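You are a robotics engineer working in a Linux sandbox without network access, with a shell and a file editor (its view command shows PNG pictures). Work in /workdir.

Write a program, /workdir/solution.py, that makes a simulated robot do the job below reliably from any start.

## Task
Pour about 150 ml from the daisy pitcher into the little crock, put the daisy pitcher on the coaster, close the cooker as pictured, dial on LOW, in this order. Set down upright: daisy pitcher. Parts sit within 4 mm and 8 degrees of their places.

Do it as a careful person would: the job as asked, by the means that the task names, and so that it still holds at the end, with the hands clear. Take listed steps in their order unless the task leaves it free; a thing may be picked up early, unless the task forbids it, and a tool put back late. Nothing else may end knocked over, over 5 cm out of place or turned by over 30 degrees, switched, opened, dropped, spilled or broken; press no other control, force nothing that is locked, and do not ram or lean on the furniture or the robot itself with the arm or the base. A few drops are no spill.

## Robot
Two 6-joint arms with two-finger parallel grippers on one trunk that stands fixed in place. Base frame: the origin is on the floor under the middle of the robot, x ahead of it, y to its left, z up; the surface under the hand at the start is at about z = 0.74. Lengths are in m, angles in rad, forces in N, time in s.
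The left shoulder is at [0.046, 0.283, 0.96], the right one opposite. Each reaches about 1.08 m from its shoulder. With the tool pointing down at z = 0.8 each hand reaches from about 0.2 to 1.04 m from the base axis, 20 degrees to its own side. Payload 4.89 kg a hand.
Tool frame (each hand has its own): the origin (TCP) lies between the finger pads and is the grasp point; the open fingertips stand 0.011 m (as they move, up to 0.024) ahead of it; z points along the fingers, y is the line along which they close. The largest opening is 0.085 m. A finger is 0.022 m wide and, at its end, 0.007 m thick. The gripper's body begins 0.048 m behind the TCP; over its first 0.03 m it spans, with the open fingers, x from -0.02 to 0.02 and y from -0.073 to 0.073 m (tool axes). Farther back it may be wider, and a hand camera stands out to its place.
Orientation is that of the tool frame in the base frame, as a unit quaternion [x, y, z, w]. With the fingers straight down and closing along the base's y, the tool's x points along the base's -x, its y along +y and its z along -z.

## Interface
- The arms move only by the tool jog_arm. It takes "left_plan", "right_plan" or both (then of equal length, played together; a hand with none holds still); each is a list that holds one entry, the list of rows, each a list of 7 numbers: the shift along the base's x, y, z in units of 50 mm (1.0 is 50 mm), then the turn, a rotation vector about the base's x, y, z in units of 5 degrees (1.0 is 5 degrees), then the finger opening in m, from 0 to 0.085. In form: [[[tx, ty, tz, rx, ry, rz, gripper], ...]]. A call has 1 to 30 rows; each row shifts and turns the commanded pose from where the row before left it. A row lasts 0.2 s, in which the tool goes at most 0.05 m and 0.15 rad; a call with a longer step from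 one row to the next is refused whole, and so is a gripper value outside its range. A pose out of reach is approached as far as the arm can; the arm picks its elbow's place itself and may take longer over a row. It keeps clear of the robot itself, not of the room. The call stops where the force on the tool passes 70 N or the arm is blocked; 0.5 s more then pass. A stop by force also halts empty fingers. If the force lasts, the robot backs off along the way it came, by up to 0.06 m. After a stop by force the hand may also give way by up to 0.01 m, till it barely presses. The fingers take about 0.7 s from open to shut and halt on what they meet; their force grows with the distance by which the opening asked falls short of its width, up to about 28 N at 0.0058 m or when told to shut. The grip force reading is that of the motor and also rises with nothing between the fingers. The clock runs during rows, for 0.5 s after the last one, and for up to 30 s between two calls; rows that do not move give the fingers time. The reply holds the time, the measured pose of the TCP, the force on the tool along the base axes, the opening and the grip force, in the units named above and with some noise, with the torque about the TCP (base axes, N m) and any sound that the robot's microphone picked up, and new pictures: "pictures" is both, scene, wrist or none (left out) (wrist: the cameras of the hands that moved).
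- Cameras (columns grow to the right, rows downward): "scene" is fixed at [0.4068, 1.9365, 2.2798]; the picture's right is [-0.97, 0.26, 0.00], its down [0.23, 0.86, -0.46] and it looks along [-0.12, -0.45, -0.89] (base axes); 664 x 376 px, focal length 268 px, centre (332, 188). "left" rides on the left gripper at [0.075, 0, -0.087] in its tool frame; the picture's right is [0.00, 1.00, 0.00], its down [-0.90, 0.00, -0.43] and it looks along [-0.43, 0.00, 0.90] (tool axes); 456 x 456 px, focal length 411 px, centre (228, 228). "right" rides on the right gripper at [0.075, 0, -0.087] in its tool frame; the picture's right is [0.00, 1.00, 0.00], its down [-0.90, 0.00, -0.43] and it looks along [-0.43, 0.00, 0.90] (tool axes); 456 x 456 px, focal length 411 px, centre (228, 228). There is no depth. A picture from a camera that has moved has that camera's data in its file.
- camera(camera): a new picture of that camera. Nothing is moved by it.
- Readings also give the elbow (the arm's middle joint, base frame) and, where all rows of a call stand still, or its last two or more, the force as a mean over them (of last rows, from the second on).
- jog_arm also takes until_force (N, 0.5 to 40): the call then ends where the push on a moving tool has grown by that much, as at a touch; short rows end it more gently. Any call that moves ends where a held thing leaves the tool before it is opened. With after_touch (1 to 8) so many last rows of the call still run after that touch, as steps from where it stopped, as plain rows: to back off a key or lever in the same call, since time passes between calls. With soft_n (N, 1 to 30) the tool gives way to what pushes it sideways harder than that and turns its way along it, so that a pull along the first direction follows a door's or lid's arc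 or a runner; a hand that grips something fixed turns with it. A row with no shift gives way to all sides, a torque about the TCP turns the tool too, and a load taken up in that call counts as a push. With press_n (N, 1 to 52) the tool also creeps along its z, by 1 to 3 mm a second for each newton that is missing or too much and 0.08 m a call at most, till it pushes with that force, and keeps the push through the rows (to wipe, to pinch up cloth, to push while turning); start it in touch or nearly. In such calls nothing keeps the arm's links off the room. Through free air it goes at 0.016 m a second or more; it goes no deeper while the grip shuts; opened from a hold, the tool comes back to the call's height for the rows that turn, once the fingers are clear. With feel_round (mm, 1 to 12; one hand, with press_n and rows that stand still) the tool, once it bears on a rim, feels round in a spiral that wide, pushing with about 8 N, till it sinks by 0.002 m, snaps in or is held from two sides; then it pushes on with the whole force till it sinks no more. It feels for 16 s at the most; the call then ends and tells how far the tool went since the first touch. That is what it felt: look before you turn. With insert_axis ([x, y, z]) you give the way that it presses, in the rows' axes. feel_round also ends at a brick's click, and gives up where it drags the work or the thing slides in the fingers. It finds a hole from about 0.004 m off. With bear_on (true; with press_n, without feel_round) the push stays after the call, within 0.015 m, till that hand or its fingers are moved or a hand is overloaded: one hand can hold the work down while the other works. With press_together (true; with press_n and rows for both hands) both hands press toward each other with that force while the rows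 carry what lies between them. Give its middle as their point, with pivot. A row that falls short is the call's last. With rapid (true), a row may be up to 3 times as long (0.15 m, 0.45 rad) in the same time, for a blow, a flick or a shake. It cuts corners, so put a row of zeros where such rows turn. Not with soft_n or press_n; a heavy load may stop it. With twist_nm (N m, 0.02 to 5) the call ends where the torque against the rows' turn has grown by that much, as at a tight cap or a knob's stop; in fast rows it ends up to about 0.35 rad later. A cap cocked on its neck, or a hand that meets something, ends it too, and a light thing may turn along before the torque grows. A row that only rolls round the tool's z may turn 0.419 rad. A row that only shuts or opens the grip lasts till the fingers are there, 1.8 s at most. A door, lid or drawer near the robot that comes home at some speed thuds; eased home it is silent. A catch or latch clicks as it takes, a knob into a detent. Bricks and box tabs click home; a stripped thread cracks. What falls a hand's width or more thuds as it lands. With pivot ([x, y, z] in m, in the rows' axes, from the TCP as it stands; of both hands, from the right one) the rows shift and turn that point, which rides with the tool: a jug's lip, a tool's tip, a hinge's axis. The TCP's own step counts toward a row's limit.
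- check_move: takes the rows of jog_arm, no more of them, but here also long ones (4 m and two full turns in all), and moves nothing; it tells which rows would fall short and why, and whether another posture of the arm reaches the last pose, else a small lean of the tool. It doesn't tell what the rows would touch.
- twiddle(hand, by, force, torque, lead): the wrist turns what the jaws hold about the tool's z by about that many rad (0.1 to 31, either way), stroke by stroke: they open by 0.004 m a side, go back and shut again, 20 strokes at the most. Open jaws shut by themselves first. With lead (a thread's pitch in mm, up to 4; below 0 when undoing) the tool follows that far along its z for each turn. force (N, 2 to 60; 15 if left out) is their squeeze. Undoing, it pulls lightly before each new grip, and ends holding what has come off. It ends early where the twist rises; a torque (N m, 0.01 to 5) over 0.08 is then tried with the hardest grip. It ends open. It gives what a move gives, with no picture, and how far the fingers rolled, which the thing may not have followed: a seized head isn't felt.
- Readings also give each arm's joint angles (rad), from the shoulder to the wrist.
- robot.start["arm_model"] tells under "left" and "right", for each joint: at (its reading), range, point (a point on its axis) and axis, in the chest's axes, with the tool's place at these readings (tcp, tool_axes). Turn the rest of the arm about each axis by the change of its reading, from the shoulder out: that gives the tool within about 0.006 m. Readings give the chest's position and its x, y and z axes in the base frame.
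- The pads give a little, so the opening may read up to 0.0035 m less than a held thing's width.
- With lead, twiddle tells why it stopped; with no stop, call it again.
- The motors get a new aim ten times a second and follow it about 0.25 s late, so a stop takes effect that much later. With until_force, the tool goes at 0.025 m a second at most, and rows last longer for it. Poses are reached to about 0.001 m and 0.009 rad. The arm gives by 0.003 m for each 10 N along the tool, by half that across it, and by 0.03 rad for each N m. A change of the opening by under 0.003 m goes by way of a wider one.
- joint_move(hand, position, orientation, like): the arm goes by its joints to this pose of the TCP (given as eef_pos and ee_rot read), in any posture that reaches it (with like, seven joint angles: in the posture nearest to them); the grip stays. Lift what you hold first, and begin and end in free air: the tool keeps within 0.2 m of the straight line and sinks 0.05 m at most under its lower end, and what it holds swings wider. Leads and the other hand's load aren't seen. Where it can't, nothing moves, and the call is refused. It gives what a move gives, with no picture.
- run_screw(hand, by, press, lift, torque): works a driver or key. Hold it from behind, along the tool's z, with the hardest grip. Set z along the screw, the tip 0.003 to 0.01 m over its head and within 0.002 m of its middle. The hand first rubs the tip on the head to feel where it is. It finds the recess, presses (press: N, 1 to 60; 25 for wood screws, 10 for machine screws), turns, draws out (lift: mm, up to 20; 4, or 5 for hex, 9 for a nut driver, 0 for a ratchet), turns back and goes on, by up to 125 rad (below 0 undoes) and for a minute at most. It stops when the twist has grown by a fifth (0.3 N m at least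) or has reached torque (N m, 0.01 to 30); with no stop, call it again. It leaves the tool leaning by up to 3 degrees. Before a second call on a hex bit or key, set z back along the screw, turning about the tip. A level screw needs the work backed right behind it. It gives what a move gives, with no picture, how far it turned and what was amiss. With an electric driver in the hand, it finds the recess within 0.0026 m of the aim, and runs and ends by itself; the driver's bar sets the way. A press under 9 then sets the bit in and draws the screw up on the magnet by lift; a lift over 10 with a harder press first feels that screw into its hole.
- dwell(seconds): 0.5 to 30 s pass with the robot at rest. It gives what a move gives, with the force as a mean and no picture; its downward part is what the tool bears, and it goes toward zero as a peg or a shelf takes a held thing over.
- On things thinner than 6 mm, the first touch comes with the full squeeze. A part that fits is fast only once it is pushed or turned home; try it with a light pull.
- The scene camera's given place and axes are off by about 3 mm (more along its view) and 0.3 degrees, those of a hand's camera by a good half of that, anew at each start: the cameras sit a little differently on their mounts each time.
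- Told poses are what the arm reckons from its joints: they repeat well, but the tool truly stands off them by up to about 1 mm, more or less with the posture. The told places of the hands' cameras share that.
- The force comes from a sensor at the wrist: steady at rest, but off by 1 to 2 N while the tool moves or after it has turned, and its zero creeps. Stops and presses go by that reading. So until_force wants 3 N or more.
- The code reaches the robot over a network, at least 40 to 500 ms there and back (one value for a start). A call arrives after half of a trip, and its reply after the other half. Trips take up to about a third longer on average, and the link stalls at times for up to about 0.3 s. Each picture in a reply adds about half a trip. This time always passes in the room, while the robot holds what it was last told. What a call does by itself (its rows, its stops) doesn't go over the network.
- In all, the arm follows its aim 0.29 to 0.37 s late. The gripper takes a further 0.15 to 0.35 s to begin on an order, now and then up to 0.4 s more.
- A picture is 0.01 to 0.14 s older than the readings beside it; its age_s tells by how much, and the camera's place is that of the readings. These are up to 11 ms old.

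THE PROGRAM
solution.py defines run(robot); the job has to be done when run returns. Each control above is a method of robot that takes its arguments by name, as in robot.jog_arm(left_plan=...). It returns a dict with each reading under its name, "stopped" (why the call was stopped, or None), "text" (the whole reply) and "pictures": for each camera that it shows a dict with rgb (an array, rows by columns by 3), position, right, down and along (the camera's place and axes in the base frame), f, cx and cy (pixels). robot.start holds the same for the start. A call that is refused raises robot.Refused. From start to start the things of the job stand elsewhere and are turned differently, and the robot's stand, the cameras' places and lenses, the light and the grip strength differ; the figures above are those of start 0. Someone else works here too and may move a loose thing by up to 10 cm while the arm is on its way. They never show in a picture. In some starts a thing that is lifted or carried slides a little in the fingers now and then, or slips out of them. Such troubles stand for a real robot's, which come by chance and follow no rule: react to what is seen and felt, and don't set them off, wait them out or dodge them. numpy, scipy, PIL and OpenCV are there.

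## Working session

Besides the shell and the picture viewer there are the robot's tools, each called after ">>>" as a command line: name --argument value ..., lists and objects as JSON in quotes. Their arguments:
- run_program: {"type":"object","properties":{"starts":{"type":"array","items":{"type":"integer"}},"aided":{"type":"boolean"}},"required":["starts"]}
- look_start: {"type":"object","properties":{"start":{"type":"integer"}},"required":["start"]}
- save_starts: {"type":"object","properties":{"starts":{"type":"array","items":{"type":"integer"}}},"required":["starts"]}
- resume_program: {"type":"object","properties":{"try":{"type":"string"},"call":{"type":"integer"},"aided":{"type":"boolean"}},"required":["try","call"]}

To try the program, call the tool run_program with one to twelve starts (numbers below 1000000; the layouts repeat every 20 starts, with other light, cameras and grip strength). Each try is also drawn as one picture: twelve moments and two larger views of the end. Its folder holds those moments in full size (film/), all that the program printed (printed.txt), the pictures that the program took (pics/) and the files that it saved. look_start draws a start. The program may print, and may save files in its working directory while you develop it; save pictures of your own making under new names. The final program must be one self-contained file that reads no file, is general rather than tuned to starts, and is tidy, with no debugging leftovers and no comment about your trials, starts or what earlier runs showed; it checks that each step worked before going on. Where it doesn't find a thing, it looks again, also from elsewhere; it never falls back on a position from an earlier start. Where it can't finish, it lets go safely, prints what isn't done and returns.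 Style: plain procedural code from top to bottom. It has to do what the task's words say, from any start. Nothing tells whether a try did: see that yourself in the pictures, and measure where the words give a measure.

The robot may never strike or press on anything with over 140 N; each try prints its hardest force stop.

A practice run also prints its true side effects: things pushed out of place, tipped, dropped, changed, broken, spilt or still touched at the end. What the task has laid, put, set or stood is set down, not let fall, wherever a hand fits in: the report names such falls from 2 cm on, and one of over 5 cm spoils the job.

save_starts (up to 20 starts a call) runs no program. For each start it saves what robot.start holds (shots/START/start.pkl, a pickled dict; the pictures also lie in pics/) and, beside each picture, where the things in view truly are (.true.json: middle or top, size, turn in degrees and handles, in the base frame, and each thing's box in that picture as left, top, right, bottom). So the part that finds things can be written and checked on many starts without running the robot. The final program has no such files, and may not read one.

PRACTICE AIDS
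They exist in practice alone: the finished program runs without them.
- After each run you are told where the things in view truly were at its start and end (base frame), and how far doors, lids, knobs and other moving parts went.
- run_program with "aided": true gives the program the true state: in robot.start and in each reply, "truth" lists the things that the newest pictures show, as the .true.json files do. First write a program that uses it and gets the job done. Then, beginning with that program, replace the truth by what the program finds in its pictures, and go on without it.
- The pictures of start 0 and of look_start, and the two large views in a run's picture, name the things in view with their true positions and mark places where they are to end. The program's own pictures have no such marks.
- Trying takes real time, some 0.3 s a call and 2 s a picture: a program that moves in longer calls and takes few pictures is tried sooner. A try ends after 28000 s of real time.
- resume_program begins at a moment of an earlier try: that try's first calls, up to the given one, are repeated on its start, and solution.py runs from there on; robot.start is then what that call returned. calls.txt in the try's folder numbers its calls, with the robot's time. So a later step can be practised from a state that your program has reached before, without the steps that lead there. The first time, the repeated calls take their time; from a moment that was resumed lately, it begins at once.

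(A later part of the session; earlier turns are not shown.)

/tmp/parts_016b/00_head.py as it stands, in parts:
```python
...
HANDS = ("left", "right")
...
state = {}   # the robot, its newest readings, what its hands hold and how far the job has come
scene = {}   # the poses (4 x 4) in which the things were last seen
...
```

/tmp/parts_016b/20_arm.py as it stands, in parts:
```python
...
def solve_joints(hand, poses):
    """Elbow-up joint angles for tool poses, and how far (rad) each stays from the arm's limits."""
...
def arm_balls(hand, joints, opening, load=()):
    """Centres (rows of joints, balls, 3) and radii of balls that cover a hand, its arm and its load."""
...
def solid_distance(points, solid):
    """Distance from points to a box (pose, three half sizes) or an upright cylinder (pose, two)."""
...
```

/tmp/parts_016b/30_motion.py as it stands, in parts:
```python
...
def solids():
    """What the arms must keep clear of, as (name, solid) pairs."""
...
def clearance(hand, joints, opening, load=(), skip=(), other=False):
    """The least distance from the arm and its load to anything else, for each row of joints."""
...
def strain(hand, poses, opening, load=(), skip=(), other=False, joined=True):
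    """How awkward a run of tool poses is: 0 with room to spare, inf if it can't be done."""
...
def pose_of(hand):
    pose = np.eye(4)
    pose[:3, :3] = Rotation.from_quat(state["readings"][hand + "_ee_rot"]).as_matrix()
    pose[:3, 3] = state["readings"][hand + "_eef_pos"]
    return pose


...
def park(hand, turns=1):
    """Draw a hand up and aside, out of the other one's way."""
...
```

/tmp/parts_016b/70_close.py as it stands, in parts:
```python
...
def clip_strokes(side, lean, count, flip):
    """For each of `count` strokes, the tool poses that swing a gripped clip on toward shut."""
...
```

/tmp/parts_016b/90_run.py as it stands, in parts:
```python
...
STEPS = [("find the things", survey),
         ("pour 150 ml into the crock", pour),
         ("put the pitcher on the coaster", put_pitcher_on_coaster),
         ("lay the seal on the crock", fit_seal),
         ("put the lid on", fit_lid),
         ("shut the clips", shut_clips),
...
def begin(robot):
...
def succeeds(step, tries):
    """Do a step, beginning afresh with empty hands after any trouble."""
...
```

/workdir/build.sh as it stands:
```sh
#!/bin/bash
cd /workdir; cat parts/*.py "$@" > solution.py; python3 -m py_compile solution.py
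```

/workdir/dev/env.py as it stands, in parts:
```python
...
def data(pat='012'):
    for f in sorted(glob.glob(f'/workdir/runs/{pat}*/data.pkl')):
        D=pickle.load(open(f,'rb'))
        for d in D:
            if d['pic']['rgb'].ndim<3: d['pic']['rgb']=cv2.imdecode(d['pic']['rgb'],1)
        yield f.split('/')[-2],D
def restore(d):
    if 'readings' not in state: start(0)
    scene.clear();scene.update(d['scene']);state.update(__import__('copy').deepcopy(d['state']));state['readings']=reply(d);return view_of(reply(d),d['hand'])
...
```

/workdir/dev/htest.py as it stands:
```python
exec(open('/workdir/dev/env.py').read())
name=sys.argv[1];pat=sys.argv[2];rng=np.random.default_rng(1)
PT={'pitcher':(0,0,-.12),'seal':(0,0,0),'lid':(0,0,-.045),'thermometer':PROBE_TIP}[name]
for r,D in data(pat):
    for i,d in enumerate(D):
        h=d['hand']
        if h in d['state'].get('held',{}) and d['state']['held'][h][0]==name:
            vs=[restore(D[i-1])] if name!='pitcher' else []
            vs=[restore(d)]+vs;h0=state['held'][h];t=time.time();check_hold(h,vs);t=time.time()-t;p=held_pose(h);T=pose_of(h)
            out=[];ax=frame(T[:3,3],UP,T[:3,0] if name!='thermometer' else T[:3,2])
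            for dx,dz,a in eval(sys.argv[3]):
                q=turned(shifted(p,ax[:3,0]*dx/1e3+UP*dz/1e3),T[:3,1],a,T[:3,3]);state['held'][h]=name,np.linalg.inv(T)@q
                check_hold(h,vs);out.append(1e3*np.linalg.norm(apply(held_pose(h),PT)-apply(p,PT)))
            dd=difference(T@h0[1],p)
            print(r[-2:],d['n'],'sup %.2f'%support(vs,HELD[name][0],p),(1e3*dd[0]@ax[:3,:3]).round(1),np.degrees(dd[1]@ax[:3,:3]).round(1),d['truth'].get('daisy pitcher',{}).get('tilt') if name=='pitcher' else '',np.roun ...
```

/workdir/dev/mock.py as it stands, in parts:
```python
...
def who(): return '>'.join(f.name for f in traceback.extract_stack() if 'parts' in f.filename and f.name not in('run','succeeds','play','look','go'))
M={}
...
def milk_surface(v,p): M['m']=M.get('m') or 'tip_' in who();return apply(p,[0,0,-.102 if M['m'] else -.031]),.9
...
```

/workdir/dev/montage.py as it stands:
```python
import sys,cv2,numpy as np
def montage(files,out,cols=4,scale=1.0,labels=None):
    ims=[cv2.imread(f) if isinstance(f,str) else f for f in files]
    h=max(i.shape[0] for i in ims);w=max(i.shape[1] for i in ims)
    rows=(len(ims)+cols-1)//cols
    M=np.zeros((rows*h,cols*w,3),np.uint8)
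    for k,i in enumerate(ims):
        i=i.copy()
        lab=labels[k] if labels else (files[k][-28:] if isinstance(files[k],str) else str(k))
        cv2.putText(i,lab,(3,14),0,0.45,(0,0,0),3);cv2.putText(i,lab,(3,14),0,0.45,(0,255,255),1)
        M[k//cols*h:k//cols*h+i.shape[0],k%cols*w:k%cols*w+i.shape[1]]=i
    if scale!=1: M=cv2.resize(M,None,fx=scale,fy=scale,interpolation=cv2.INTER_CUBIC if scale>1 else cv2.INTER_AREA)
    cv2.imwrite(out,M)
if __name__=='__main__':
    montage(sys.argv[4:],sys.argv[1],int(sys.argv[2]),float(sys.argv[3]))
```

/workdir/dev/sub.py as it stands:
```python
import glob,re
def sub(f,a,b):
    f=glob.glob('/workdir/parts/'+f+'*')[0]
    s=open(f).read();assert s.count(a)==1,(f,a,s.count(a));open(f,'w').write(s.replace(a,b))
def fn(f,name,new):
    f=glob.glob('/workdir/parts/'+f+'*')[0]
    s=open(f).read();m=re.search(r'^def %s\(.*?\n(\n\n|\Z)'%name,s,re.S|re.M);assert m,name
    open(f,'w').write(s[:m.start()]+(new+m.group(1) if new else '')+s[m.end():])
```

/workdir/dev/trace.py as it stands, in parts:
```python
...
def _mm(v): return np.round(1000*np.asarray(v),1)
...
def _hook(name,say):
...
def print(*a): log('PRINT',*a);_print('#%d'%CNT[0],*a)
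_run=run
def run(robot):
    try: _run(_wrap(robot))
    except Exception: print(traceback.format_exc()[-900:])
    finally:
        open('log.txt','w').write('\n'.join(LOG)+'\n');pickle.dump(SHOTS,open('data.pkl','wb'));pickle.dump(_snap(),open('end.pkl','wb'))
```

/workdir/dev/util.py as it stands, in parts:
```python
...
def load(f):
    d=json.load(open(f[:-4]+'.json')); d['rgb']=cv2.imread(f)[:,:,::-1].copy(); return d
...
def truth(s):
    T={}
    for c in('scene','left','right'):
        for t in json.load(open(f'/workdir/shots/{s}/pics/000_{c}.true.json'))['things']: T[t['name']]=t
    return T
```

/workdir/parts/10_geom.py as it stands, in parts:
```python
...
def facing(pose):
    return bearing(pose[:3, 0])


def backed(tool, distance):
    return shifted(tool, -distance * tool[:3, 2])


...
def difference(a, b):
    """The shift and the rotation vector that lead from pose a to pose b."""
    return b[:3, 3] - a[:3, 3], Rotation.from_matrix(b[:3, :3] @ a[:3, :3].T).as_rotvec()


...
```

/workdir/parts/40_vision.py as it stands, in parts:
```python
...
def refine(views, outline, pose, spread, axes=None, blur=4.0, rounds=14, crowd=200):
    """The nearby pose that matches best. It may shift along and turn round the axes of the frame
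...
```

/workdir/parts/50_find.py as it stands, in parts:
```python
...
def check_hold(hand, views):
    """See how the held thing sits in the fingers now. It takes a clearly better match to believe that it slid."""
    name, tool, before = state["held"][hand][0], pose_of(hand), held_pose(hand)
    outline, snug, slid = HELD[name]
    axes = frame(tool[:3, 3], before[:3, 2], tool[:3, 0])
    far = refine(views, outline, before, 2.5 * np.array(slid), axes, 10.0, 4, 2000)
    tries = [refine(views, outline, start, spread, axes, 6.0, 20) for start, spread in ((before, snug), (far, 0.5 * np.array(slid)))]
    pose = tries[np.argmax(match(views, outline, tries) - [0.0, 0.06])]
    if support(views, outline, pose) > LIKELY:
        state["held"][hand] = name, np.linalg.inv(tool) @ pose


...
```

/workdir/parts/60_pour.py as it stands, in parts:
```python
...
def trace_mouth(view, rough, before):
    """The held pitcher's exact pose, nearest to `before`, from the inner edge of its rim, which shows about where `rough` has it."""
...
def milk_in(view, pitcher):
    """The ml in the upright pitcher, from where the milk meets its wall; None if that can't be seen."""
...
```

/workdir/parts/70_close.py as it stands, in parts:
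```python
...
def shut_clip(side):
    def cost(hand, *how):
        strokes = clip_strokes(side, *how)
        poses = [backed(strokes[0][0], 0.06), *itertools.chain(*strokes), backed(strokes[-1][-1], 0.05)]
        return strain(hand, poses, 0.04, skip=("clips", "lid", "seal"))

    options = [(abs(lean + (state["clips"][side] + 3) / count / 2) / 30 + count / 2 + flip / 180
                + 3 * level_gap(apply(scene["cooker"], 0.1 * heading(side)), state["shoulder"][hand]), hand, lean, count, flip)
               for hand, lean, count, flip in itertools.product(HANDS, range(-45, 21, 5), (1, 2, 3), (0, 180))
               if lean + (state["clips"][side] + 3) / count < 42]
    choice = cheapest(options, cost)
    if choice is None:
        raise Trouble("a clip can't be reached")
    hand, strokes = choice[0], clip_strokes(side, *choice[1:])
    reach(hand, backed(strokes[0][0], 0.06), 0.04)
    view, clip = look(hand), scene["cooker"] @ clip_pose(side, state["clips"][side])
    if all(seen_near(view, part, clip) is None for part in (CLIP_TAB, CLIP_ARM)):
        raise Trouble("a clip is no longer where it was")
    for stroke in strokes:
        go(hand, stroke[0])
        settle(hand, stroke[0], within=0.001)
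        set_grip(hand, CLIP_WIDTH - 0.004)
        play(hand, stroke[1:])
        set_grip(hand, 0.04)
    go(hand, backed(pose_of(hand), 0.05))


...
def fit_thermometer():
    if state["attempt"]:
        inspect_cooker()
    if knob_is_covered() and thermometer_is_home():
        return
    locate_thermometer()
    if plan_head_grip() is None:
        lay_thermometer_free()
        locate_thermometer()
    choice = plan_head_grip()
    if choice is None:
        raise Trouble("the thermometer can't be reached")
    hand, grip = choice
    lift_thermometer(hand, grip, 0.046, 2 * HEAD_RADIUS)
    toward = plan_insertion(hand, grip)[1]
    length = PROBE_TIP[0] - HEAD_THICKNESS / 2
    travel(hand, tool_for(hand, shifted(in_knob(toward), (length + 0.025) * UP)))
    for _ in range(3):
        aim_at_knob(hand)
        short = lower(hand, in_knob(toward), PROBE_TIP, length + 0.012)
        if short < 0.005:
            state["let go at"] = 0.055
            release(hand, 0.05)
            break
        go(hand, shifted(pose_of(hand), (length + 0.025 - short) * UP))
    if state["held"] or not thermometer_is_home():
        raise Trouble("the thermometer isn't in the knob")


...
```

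```bash
cd /workdir && export OMP_NUM_THREADS=1 OPENBLAS_NUM_THREADS=1 && cat > /tmp/e.py <<'E'
exec(open('/workdir/dev/sub.py').read())
sub('50','2.5 * np.array(slid), axes, 10.0, 4, 2000)','np.multiply(slid, (2.5, 0, 2.5, 0, 4, 0)), axes, 4.0 if name == "thermometer" else 10.0, 4, 2000)')
sub('50','''    tries = [refine(views, outline, start, spread, axes, 6.0, 20) for start, spread in ((before, snug), (far, 0.5 * np.array(slid)))]''',
'''    tries = [refine(views, outline, before, snug, axes, 6.0, 20), refine(views, outline, far, 0.3 * np.array(slid), axes, 4.0, 20)]''')
sub('70','if short < 0.005:','if short < 0.018:')
E
python3 /tmp/e.py
(python3 dev/htest.py thermometer '016' '[(0,0,20),(0,0,-20),(6,0,10),(-8,0,0),(0,0,5),(0,0,-35),(0,0,35)]' > /tmp/t1; python3 dev/htest.py lid '016' '[(0,12,0),(0,0,20),(0,0,-20),(6,6,10),(-8,0,0),(0,0,5),(0,5,0)]' >> /tmp/t1) & python3 dev/htest.py pitcher '016_start[67][08]' '[(0,25,0),(0,0,25),(0,0,-25),(0,35,0)]'; wait; cat /tmp/t1
```

```text
68 33 sup 0.86 [  1.6   0.1 -23. ] [ 0.  -0.8  0.2] 0 [ 1  2 49  4] 0.3s
68 39 sup 0.71 [ 0.3 -0.1 -0.5] [-0.  -0.  -1.5] 4 [5 6 5 0] 0.3s
68 47 sup 0.63 [ 0.2 -0.   0.2] [-0. -0. -2.] 4 [8 8 4 8] 0.3s
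70 33 sup 0.76 [-0.8  0.2  0.1] [ 0.   0.  -0.7] 0 [2 3 1 7] 0.3s
70 57 sup 0.87 [ 0.4  0.1 -0.1] [ 0.  -0.   0.3] 0 [17  7 24 10] 0.3s
70 63 sup 0.76 [-13.8   0.   -4.4] [ -0.1 -18.5  -0.2] 18 [ 1  0 15  3] 0.3s
70 68 sup 0.72 [-10.5  -0.   -2.9] [ -0.  -19.6  -0.3] 17 [ 2  1 10  1] 0.3s
70 73 sup 0.76 [-10.4   0.   -2.8] [ -0.  -17.7  -0.2] 17 [ 3  3 14  3] 0.3s
70 78 sup 0.78 [-10.1   0.1  -2.7] [ -0.  -14.8  -0.4] 16 [ 5  5 21  4] 0.3s
70 83 sup 0.77 [-10.1   0.   -2.8] [  0.  -15.1  -0.4] 17 [ 6  7 63  5] 0.3s
70 103 sup 0.83 [1.1 0.2 0.4] [-0.  -0.  -0.7] 0 [13 10 19  9] 0.3s
70 108 sup 0.78 [ 0.2  0.  -0. ] [ 0.  -0.  -0.3] 0 [11  1 18 11] 0.3s
70 116 sup 0.76 [ 0.3 -0.  -0.1] [-0.   0.   0.2] 0 [16 15 18 10] 0.3s
63 140 sup 0.95 [-0.3  0.   0.2] [ 0.4 -0.9 -0. ]  [0 0 1 1 1 0 0] 0.3s
64 140 sup 0.87 [-0.8 -0.2  0. ] [ 0.5 -0.  -0. ]  [0 1 2 0 0 1 1] 0.3s
66 190 sup 0.95 [1.7 0.  0.2] [ 0.5 -0.8  0. ]  [0 0 1 0 0 0 0] 0.3s
67 153 sup 0.93 [-0.5  0.   0.2] [ 0.1 -1.1 -0. ]  [0 0 1 0 0 0 0] 0.3s
68 135 sup 0.90 [-0.8  0.3  0.4] [-0.2 -2.  -0. ]  [0 0 1 0 0 1 0] 0.3s
70 222 sup 0.92 [ 0.7 -0.   0.2] [ 0.5 -1.   0. ]  [0 0 1 0 0 0 0] 0.3s
77 158 sup 0.83 [-0.  -0.1  0.2] [-0.4 -0.9 -0. ]  [0 0 1 1 0 0 0] 0.3s
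63 90 sup 0.47 [0.2 0.1 0.9] [ 0.  0. -0.]  [0 0 0 0 0 0 3] 0.7s
64 91 sup 0.47 [-1.1 -0.1  0.2] [ 0. -0.  0.]  [1 0 0 0 0 0 0] 0.6s
66 117 sup 0.47 [-0.4 -0.1 -2.5] [ 0. -0. -0.]  [4 3 3 4 0 4 0] 0.5s
67 101 sup 0.55 [ 0.7 -0.4 -0.6] [-0. -0. -0.]  [1 1 1 1 1 1 1] 0.5s
68 87 sup 0.45 [ 0.1  0.1 -1.1] [ 0. -0.  0.]  [5 1 3 1 1 1 4] 0.5s
70 157 sup 0.44 [-0.5  0.  -2. ] [ 0. -0. -0.]  [6 1 5 2 1 1 3] 0.6s
75 114 sup 0.49 [-0.1 -0.2  0.5] [-0. -0. -0.]  [0 0 0 0 0 0 1] 0.6s
77 87 sup 0.37 [-0.2 -0.  -1.1] [0. 0. 0.]  [12  6  6 16  3  5  4] 0.6s
```

```bash
cd /workdir && export OMP_NUM_THREADS=1 OPENBLAS_NUM_THREADS=1 && cat > /tmp/c.py <<'E'
exec(open('/workdir/dev/env.py').read())
for r,D in data('016_start75'):
    d=D[-1];restore(d);print({k:(v[:3,3],round(facing(v))) for k,v in scene.items()},state['clips'],state['shoulder'])
    side=max(state['clips'],key=state['clips'].get);res=[]
    for hand,lean,count,flip in itertools.product(HANDS,range(-60,31,5),(1,2,3,4,6),(0,180)):
        if lean+73/count>=42: continue
        s=clip_strokes(side,lean,count,flip);poses=[backed(s[0][0],.06),*itertools.chain(*s),backed(s[-1][-1],.05)]
        j,sp=solve_joints(hand,poses);c,rad=arm_balls(hand,j,.04)
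        g=min(((solid_distance(c,so)-rad).min(),n) for n,so in solids() if n not in("clips","lid","seal"))
        res.append((min(sp.min()/10,g[0]),hand,lean,count,flip,round(sp.min(),2),round(g[0],4),g[1],j[np.argmin(sp)].round(2)))
    for x in sorted(res,key=lambda x:-x[0])[:10]: print(x[1:])
E
python3 /tmp/c.py
```

```text
{'leaflet': (array([ 0.9294, -0.2515,  0.74  ]), 129), 'wall': (array([ 1.1061, -0.4283,  0.74  ]), 135), 'board': (array([ 0.7473, -0.2117,  0.795 ]), 140), 'thermometer': (array([ 0.8414, -0.2058,  0.76  ]), -150), 'coaster': (array([0.9057, 0.2336, 0.746 ]), 0), 'pitcher': (array([0.9066, 0.2337, 0.8658]), -109), 'seal': (array([ 0.8241, -0.0047,  0.856 ]), 0), 'cooker': (array([ 0.8241, -0.0047,  0.852 ]), 135)} {90.0: 1, -90.0: 70.0} {'left': array([0.0597, 0.4201, 0.9599]), 'right': array([ 0.0597, -0.4199,  0.9599])}
('left', 10, 6, 0, np.float64(0.06), np.float64(0.0059), 'cooker', array([ 0.28,  1.2 ,  0.31,  1.59,  1.72, -2.08]))
('left', 10, 6, 180, np.float64(0.06), np.float64(0.0059), 'cooker', array([0.28, 1.2 , 0.31, 1.59, 1.72, 1.06]))
('left', 15, 6, 0, np.float64(0.2), np.float64(0.0057), 'cooker', array([ 0.31,  1.14,  0.45,  1.71,  1.8 , -2.06]))
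('left', 15, 6, 180, np.float64(0.2), np.float64(0.0057), 'cooker', array([0.31, 1.14, 0.45, 1.71, 1.8 , 1.08]))
('left', 15, 3, 180, np.float64(0.2), np.float64(0.0057), 'cooker', array([0.31, 1.14, 0.45, 1.71, 1.8 , 1.08]))
('left', 15, 3, 0, np.float64(0.2), np.float64(0.0057), 'cooker', array([ 0.31,  1.14,  0.45,  1.71,  1.8 , -2.06]))
('left', 10, 4, 0, np.float64(0.06), np.float64(0.0057), 'cooker', array([ 0.28,  1.2 ,  0.31,  1.59,  1.72, -2.08]))
('left', 10, 4, 180, np.float64(0.06), np.float64(0.0057), 'cooker', array([0.28, 1.2 , 0.31, 1.59, 1.72, 1.06]))
('right', 20, 4, 0, np.float64(0.08), np.float64(0.0057), 'cooker', array([0.36, 1.3 , 0.33, 1.96, 1.43, 2.74]))
('right', 20, 4, 180, np.float64(0.08), np.float64(0.0057), 'cooker', array([ 0.36,  1.3 ,  0.33,  1.96,  1.43, -0.4 ]))
```

```bash
cd /workdir && export OMP_NUM_THREADS=1 OPENBLAS_NUM_THREADS=1 && grep -n "^#1[3-4][0-9]" runs/016_start75/log.txt | cut -c1-150 | head -24; cat > /tmp/c.py <<'E'
exec(open('/workdir/dev/env.py').read())
for r,D in data('016_start75'):
    d=D[-1];restore(d);e=pickle.load(open('runs/016_start75/end.pkl','rb'));scene.update(e['scene']);print(e['state']['clips'],facing(scene['cooker']))
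    for how in ((15,3,0),(15,3,180),(10,3,0),(10,3,180)):
        s=clip_strokes(-90.,*how);poses=[backed(s[0][0],.06),*itertools.chain(*s),backed(s[-1][-1],.05)]
        j,sp=solve_joints('left',poses)
        print(strain('left',poses,.04,skip=("clips", "lid", "seal")),sp.min(),np.abs(np.diff(j,axis=0)).max(),clearance('left',j,.04,skip=("clips", "lid", "seal")).min())
E
python3 /tmp/c.py
```

```text
202:#130 373 MOVED right lid clip [ 7.  8. 14.] since #129 [ 0.753 -0.074  0.847] None 
207:#134 382 MOVED right lid clip [12. 12.  5.] since #133 [ 0.765 -0.062  0.852] None 
212:#138 396 sight lid 0.90 [ 0.8252 -0.0044  0.8978] err [ 1.2 -0.4  1.8] tilt 0.0/0 (2.0s)
213:#138 396 best_of 0.0 0.90 (0.0s)
214:#138 396 best_of 1 0.87 (0.0s)
215:#138 396 best_of 70.0 0.88 (0.0s)
216:#138 396 confirm cooker True sup 0.89 d[-0.2 -0.2  0. ] err [1.3 0.2] tilt 0.0/0 (0.0s)
217:#138 396 PRINT Trouble: a clip can't be reached.
220:#140 401 sight lid 0.91 [ 0.8252 -0.0044  0.8982] err [ 1.2 -0.4  2.2] tilt 0.0/0 (2.0s)
221:#140 401 best_of 0.0 0.90 (0.0s)
222:#140 401 best_of 1 0.87 (0.0s)
223:#140 401 best_of 70.0 0.90 (0.0s)
224:#140 401 confirm cooker True sup 0.89 d[-0.1  0.   0. ] err [1.2 0.2] tilt 0.0/0 (0.0s)
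225:#140 401 PRINT Trouble: a clip can't be reached.
228:#142 406 sight lid 0.91 [ 0.825  -0.0043  0.8979] err [ 1.  -0.3  1.9] tilt 0.0/0 (1.9s)
229:#142 406 best_of 0.0 0.90 (0.0s)
230:#142 406 best_of 1 0.87 (0.0s)
231:#142 406 best_of 70.0 0.89 (0.0s)
232:#142 406 confirm cooker True sup 0.89 d[ 0. -0.  0.] err [1.  0.3] tilt 0.0/0 (0.0s)
233:#142 406 PRINT Trouble: a clip can't be reached.
236:#144 410 sight lid 0.91 [ 0.8251 -0.0043  0.8979] err [ 1.1 -0.3  1.9] tilt 0.0/0 (2.2s)
237:#144 410 best_of 0.0 0.90 (0.0s)
238:#144 410 best_of 1 0.87 (0.0s)
239:#144 410 best_of 70.0 0.90 (0.0s)
{90.0: 1, -90.0: 70.0} 134.88446412293828
inf 0.19677805843290003 0.40031519724406506 -0.0070355688038302375
inf 0.19677805843290003 0.40031519724406506 -0.024504025388367563
inf 0.05647042913680167 0.40501738535782916 0.0019817551121657263
inf 0.05647042913680167 0.40501738535782916 -0.020839677131390552
```

```bash
cd /workdir && export OMP_NUM_THREADS=1 OPENBLAS_NUM_THREADS=1 && python3 - <<'E'
exec(open('/workdir/dev/sub.py').read())
sub('70','range(-45, 21, 5), (1, 2, 3), (0, 180))','range(-45, 26, 5), (1, 2, 3, 4, 6), (0, 180))')
E
sed -i 's/((15,3,0),(15,3,180),(10,3,0),(10,3,180))/((10,4,0),(15,4,0),(15,6,0),(20,6,0))/' /tmp/c.py; python3 /tmp/c.py; cat dev/mock.py
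```

```text
{90.0: 1, -90.0: 70.0} 134.88446412293828
4.307612711564116 0.05647042913680167 0.31538298930037323 0.00566839661938315
inf 0.19677805843290003 0.2994139292440343 0.0007837786113989685
3.2172773879014738 0.19677805843290003 0.20337278655200564 0.00569810650950099
inf 0.2969704595553111 0.2010249743446193 -2.141030768721547e-06
exec(open('/workdir/dev/env.py').read())
import traceback,io,contextlib
from multiprocessing import Pool
cv2.setNumThreads(1)
TH={}
for x in pickle.load(open('/workdir/view/stest_thermometer.pkl','rb')):
    if x[2]=='thermometer' and x[4]<.015 and x[3]>TH.get(x[0]%20,(0,))[0]: TH[x[0]%20]=(x[3],x[6])
def who(): return '>'.join(f.name for f in traceback.extract_stack() if 'parts' in f.filename and f.name not in('run','succeeds','play','look','go'))
M={}
def world_of(s):
    ends=[f for f in sorted(glob.glob('/workdir/runs/01[4-9]*/end.pkl')+glob.glob('/workdir/runs/0[2-9]*/end.pkl')) if int(f.split('start')[1].split('/')[0])%20==s]
    for e in ends:
        D=next(data(e.split('/')[-2]+'/../'+e.split('/')[-2]))[1]
        S=[d['scene'] for d in D if len(d['scene'])>=9 or 'thermometer' in d['scene'] and 'pitcher' in d['scene']]+[pickle.load(open(e,'rb'))['scene']]
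        if 'pitcher' in S[0] and 'thermometer' in S[0]:
            W=S[0];V=[restore(d) for d in D if 'overview' in d['label']];break
    else:
        T=util.truth(s);T.update(util.truth(100+s));W=tposes(T);V=[];W['thermometer']=TH[s][1] if s in TH else W.get('thermometer');W.pop('board',0)
        if 'leaflet' not in W: W['leaflet']=standing(at_height(apply(W['cooker'],[-.29,.08,0]),TABLE),facing(W['cooker']))
        W['wall']=standing(W['leaflet'][:3,3]-.25*W['cooker'][:3,0],facing(W['cooker']))
        if 'lid' not in W: W['lid']=standing(at_height(W['seal'][:3,3]+.17*W['cooker'][:3,0],.8))
        if W['thermometer'] is None: W['thermometer']=standing(at_height(apply(W['cooker'],[-.15,.1,0]),.757),90)@LYING
    if 'board' not in W or abs(wrap(facing(W['board'])-facing(W['cooker'])))>30: f=facing(W['cooker']);W['board']=standing(at_height(W['seal'][:3,3],.795)-.115*heading(f+23.2),f)
    return dict(W),V
class Mock:
    class Refused(Exception): pass
    def __init__(s,n):
        s.start=pickle.load(open(f'/workdir/shots/{n}/start.pkl','rb'));s.r={k:v for k,v in s.start.items() if k!='pictures'};s.n=0;s.pics=0
    def jog_arm(s,pictures=None,until_force=None,**k):
        (key,(rows,)),=k.items();h=key[:-5];r=s.r=dict(s.r,stopped=None);s.n+=1
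        P=np.eye(4);P[:3,:3]=Rotation.from_quat(r[h+'_ee_rot']).as_matrix();P[:3,3]=r[h+'_eef_pos'];Ps=[P]
        assert 0<len(rows)<=30
        for row in rows:
            P=shifted(P,np.array(row[:3])*.05);P[:3,:3]=Rotation.from_rotvec(np.radians(5*np.array(row[3:6]))).as_matrix()@P[:3,:3];Ps.append(P)
        if until_force and h in state['held'] and 'lower' in who():
            z=M['z'];r['stopped']='force' if P[2,3]<z else None;Ps=[shifted(p,max(0,z-p[2,3])*UP) for p in Ps];P=Ps[-1]
        q,sp=solve_joints(h,Ps)
        if sp.min()<-.02: print('  LIMIT',h,who(),'%.2f'%sp.min(),q[sp.argmin()].round(2))
        if np.abs(np.diff(q,axis=0)).max()>.4: print('  JUMP',h,who())
        w=rows[-1][6]
        if 'take' in who() and w==0 or h in state['held']: w=M['width']
        old=dict(scene);scene.update({k:v for k,v in M['W'].items() if k not in scene and k not in [n for n,_ in state['held'].values()]})
        skip=[] if 'travel' in who() or 'pitcher' in who() and 'take' not in who() and 'lower' not in who() and 'release' not in who() and 'raise' not in who() else [n for n,_ in solids() if n not in('leaflet','wall','trunk')]
        c=clearance(h,q,w,load_of(h),skip,other=True);scene.clear();scene.update(old)
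        if c.min()<0: print('  HIT',h,who(),'%.3f'%c.min())
        r.update({h+'_eef_pos':P[:3,3],h+'_ee_rot':Rotation.from_matrix(P[:3,:3]).as_quat(),h+'_grip_width':w,h+'_joint angles':np.insert(q[-1],2,0),'clock':r['clock']+.9+.2*len(rows)})
        if pictures:
            s.pics+=1;c=P@MOUNT;r=dict(r,pictures={h:dict(rgb=np.full((456,456,3),(200,140,80),np.uint8),along=c[:3,2],right=c[:3,0],f=411,cx=228,cy=228)})
        return r
def frac(v,o,p):
    X=apply(p,o[:,:3]);far=[h for h in HANDS if np.linalg.norm(pose_of(h)[:3,3]-v['tool'][:3,3])>.001]
    return (contrasts(v,o,p[None],2)[1][0]&~(screened(eye(v),X,far[0]) if len(far)==1 else np.zeros(len(X),bool))).mean()
_take,_release,_bare=take,release,bare_table
def take(name,hand,grip,opening,width,way): M['width']=width;_take(name,hand,grip,opening,width,way);M['s']+=' %s:%s%.0f'%(name[:4],hand[0],angle_between(pose_of(hand)[:3,2],-UP))
def release(hand,back=.06): n=state['held'][hand][0];_release(hand,back);M['W'][n]=scene[n]
_lower=lower
def lower(h,p,*a,**k): M['z']=tool_for(h,p)[2,3];return _lower(h,p,*a,**k)
def sight(v,name): return .9*frac(v,outline_of(name),M['W'][name]),M['W'][name]
def refine(v,o,p,*a,**k): return p
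def calibrate(*a): pass
def support(vs,o,p):
    held=state['held']
    if 'check_hold' in who(): state['held']={}
    f=[frac(v,o,p) for v in vs];state['held']=held
    if f[-1]<.5: print('  seen',np.round(f,2),who())
    return .9 if sum(f)>.2 else 0
def find_leaflet(): scene.update(leaflet=M['W']['leaflet'],wall=M['W']['wall'])
def find_board(v): scene['board']=M['W']['board']
def milk_surface(v,p): M['m']=M.get('m') or 'tip_' in who();return apply(p,[0,0,-.102 if M['m'] else -.031]),.9
def best_of(v,p,vals,f):
    if 'dial' in who(): M['d']=M.get('d',-90)+90;support(v,f(0),p);return M['d'],.9
    if 'read_face' in who(): M['f']=M.get('f',0)+1;return facing(scene['cooker'])-70+(170*(-1)**M['n'] if M['f']<3 else 0),.9
    if vals[0]==-40: support(v,f(0),p);return 0,.9
    side=90. if f(0)[0,1]>0 else -90.;a=0 if side in M['shut'] else 70;support(v,f(a),p);return a,.9
_shut=shut_clip
def shut_clip(side): _shut(side);M['shut'].append(side)
def bare_table(place):
    o=state['overviews'];state['overviews']=M['V']+o[:2];r=_bare(place);state['overviews']=o;return r
def job(s):
    out=io.StringIO();t=time.time()
    with contextlib.redirect_stdout(out):
        try:
            W,V=world_of(s);M.clear();M.update(n=s,W=W,V=V,shut=[],s='');state.clear();scene.clear();R=Mock(s);run(R)
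        except Exception: print(traceback.format_exc()[-700:])
    print('== %d: %d calls %d pics %.0fs +%.0fs%s\n%s'%(s,R.n,R.pics,R.r['clock'],time.time()-t,M['s'],''.join(dict.fromkeys(out.getvalue().replace('The job is done.\n','').replace('Poured about 149 ml.\n','').splitlines(True)))),end='',flush=True)
if __name__=='__main__':
    with Pool(2) as P: P.map(job,eval(sys.argv[1]),1)
```

```bash
cd /workdir && export OMP_NUM_THREADS=1 OPENBLAS_NUM_THREADS=1 && cat > /tmp/c.py <<'E'
exec(open('/workdir/dev/env.py').read())
for L in (15,10,6):
  for s in (L,L+100):
    T=util.truth(s);print(s,[(T[n]['centre'][:2],T[n]['yaw']) for n in ('little crock','daisy pitcher','coaster') if n in T and 'centre' in T[n]])
  for f in glob.glob('runs/01[4-9]*/data.pkl'):
    s=int(f.split('start')[1].split('/')[0])
    if s%20==L:
        T=pickle.load(open(f,'rb'))[8]['truth'];print(s,[(T[n].get('centre',T[n].get('top'))[:2],T[n]['yaw']) for n in ('little crock','daisy pitcher','coaster') if n in T])
E
python3 /tmp/c.py
```

```text
15 [([0.824, -0.004], -135.0), ([1.007, 0.039], -129.0)]
115 [([0.824, -0.004], -135.0), ([1.007, 0.039], -129.0)]
75 [([0.824, -0.004], -135.0), ([1.007, 0.039], -129.0), ([0.905, 0.233], 45.0)]
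55 [([0.824, -0.004], -135.0), ([1.007, 0.039], -129.0), ([0.905, 0.233], -135.0)]
10 [([0.788, -0.039], -135.0), ([0.937, 0.099], -144.0)]
110 [([0.788, -0.039], -135.0), ([0.937, 0.099], -144.0)]
50 [([0.788, -0.039], -135.0), ([0.937, 0.099], -144.0), ([0.87, 0.198], -135.0)]
70 [([0.788, -0.039], -135.0), ([0.937, 0.099], -144.0), ([0.87, 0.198], 45.0)]
6 [([0.753, 0.067], -135.0), ([0.895, 0.171], 154.0)]
106 [([0.753, 0.067], -135.0), ([0.895, 0.171], 154.0)]
66 [([0.753, 0.067], -135.0), ([0.895, 0.171], 154.0), ([0.834, 0.304], 45.0)]
46 [([0.753, 0.067], -135.0), ([0.895, 0.171], 154.0), ([0.834, 0.304], -135.0)]
```

```bash
cd /workdir && export OMP_NUM_THREADS=1 OPENBLAS_NUM_THREADS=1 && python3 - <<'E'
exec(open('/workdir/dev/sub.py').read())
fn('90','run','''def run(robot):
    begin(robot)
    undone, blocked = [], False
    for words, step in STEPS:
        if blocked or not succeeds(step, 5):
            undone.append(words)
            blocked = blocked or step is not twist_thermometer
    succeeds(put_back, 2)
    for hand in sorted(HANDS, key=lambda hand: pose_of(hand)[2, 3]):
        succeeds(lambda: park(hand), 1)
    print("Not done: " + "; ".join(undone) + "." if undone else "The job is done.")
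''')
s=open('dev/trace.py').read()
s=re.sub(r"_hook\('milk_surface'.*\n","_hook('trace_mouth',lambda r,b,v,q,p:'None' if r is None else 'd%s r%s'%(_mm(difference(p,r)[0]@p[:3,:3]),np.degrees(difference(p,r)[1]@p[:3,:3]).round(1)))\n",s)
open('dev/trace.py','w').write(s)
s=open('dev/mock.py').read()
s=re.sub(r"def milk_surface.*\n","def trace_mouth(v,q,p): return q\ndef milk_in(v,p): M['m']=M.get('m') or 'tip_' in who();return 25 if M['m'] else 180\n",s)
open('dev/mock.py','w').write(s)
E
python3 dev/mock.py "range(20)"; ./build.sh dev/trace.py
```

```text
== 1: 174 calls 42 pics 471s +8s pitc:l36 seal:r1 lid:r0 ther:r30
== 0: 192 calls 45 pics 517s +13s pitc:r10 pitc:l30 seal:r0 lid:l0 ther:r25
== 2: 179 calls 42 pics 473s +9s pitc:l30 seal:l0 lid:l0 ther:l25
== 3: 167 calls 42 pics 431s +8s pitc:l24 seal:r0 lid:r0 ther:r20
  seen [0.88 0.45] fit_lid>fit_part>lay_on_crock>check_hold
== 4: 165 calls 42 pics 425s +8s pitc:l30 seal:r0 lid:r0 ther:l30
  seen [0.88 0.48] fit_lid>fit_part>lay_on_crock>check_hold
== 5: 174 calls 42 pics 476s +9s pitc:l30 seal:r1 lid:r9 ther:r5
== 6: 214 calls 48 pics 566s +13s pitc:l0 pitc:l30 seal:r1 lid:l0 ther:r41 ther:r0
== 7: 171 calls 42 pics 448s +11s pitc:l24 seal:r0 lid:l0 ther:r30
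== 8: 164 calls 42 pics 434s +10s pitc:l24 seal:r0 lid:r10 ther:l30
== 9: 173 calls 42 pics 453s +10s pitc:l30 seal:r0 lid:l0 ther:r30
== 11: 167 calls 42 pics 432s +8s pitc:l30 seal:r0 lid:r0 ther:r5
== 10: 199 calls 45 pics 547s +13s pitc:l20 pitc:r36 seal:r1 lid:r0 ther:r25
== 12: 181 calls 42 pics 491s +9s pitc:l30 seal:r0 lid:r0 ther:r15
== 13: 170 calls 42 pics 452s +8s pitc:l24 seal:r0 lid:r0 ther:r30
== 14: 166 calls 42 pics 443s +11s pitc:l30 seal:r0 lid:l0 ther:r25
== 15: 219 calls 45 pics 581s +11s pitc:r50 pitc:l30 seal:r1 lid:r0 ther:r10
  seen [0.88 0.44] fit_lid>fit_part>lay_on_crock>check_hold
== 16: 165 calls 42 pics 427s +8s pitc:l30 seal:r0 lid:r0 ther:r30
== 17: 184 calls 45 pics 451s +10s pitc:l30 seal:r0 lid:r0 ther:r41 ther:r10
== 18: 189 calls 45 pics 502s +10s pitc:l0 pitc:r30 seal:r0 lid:r0 ther:r20
== 19: 168 calls 42 pics 443s +9s pitc:l30 seal:r0 lid:r0 ther:r30
```

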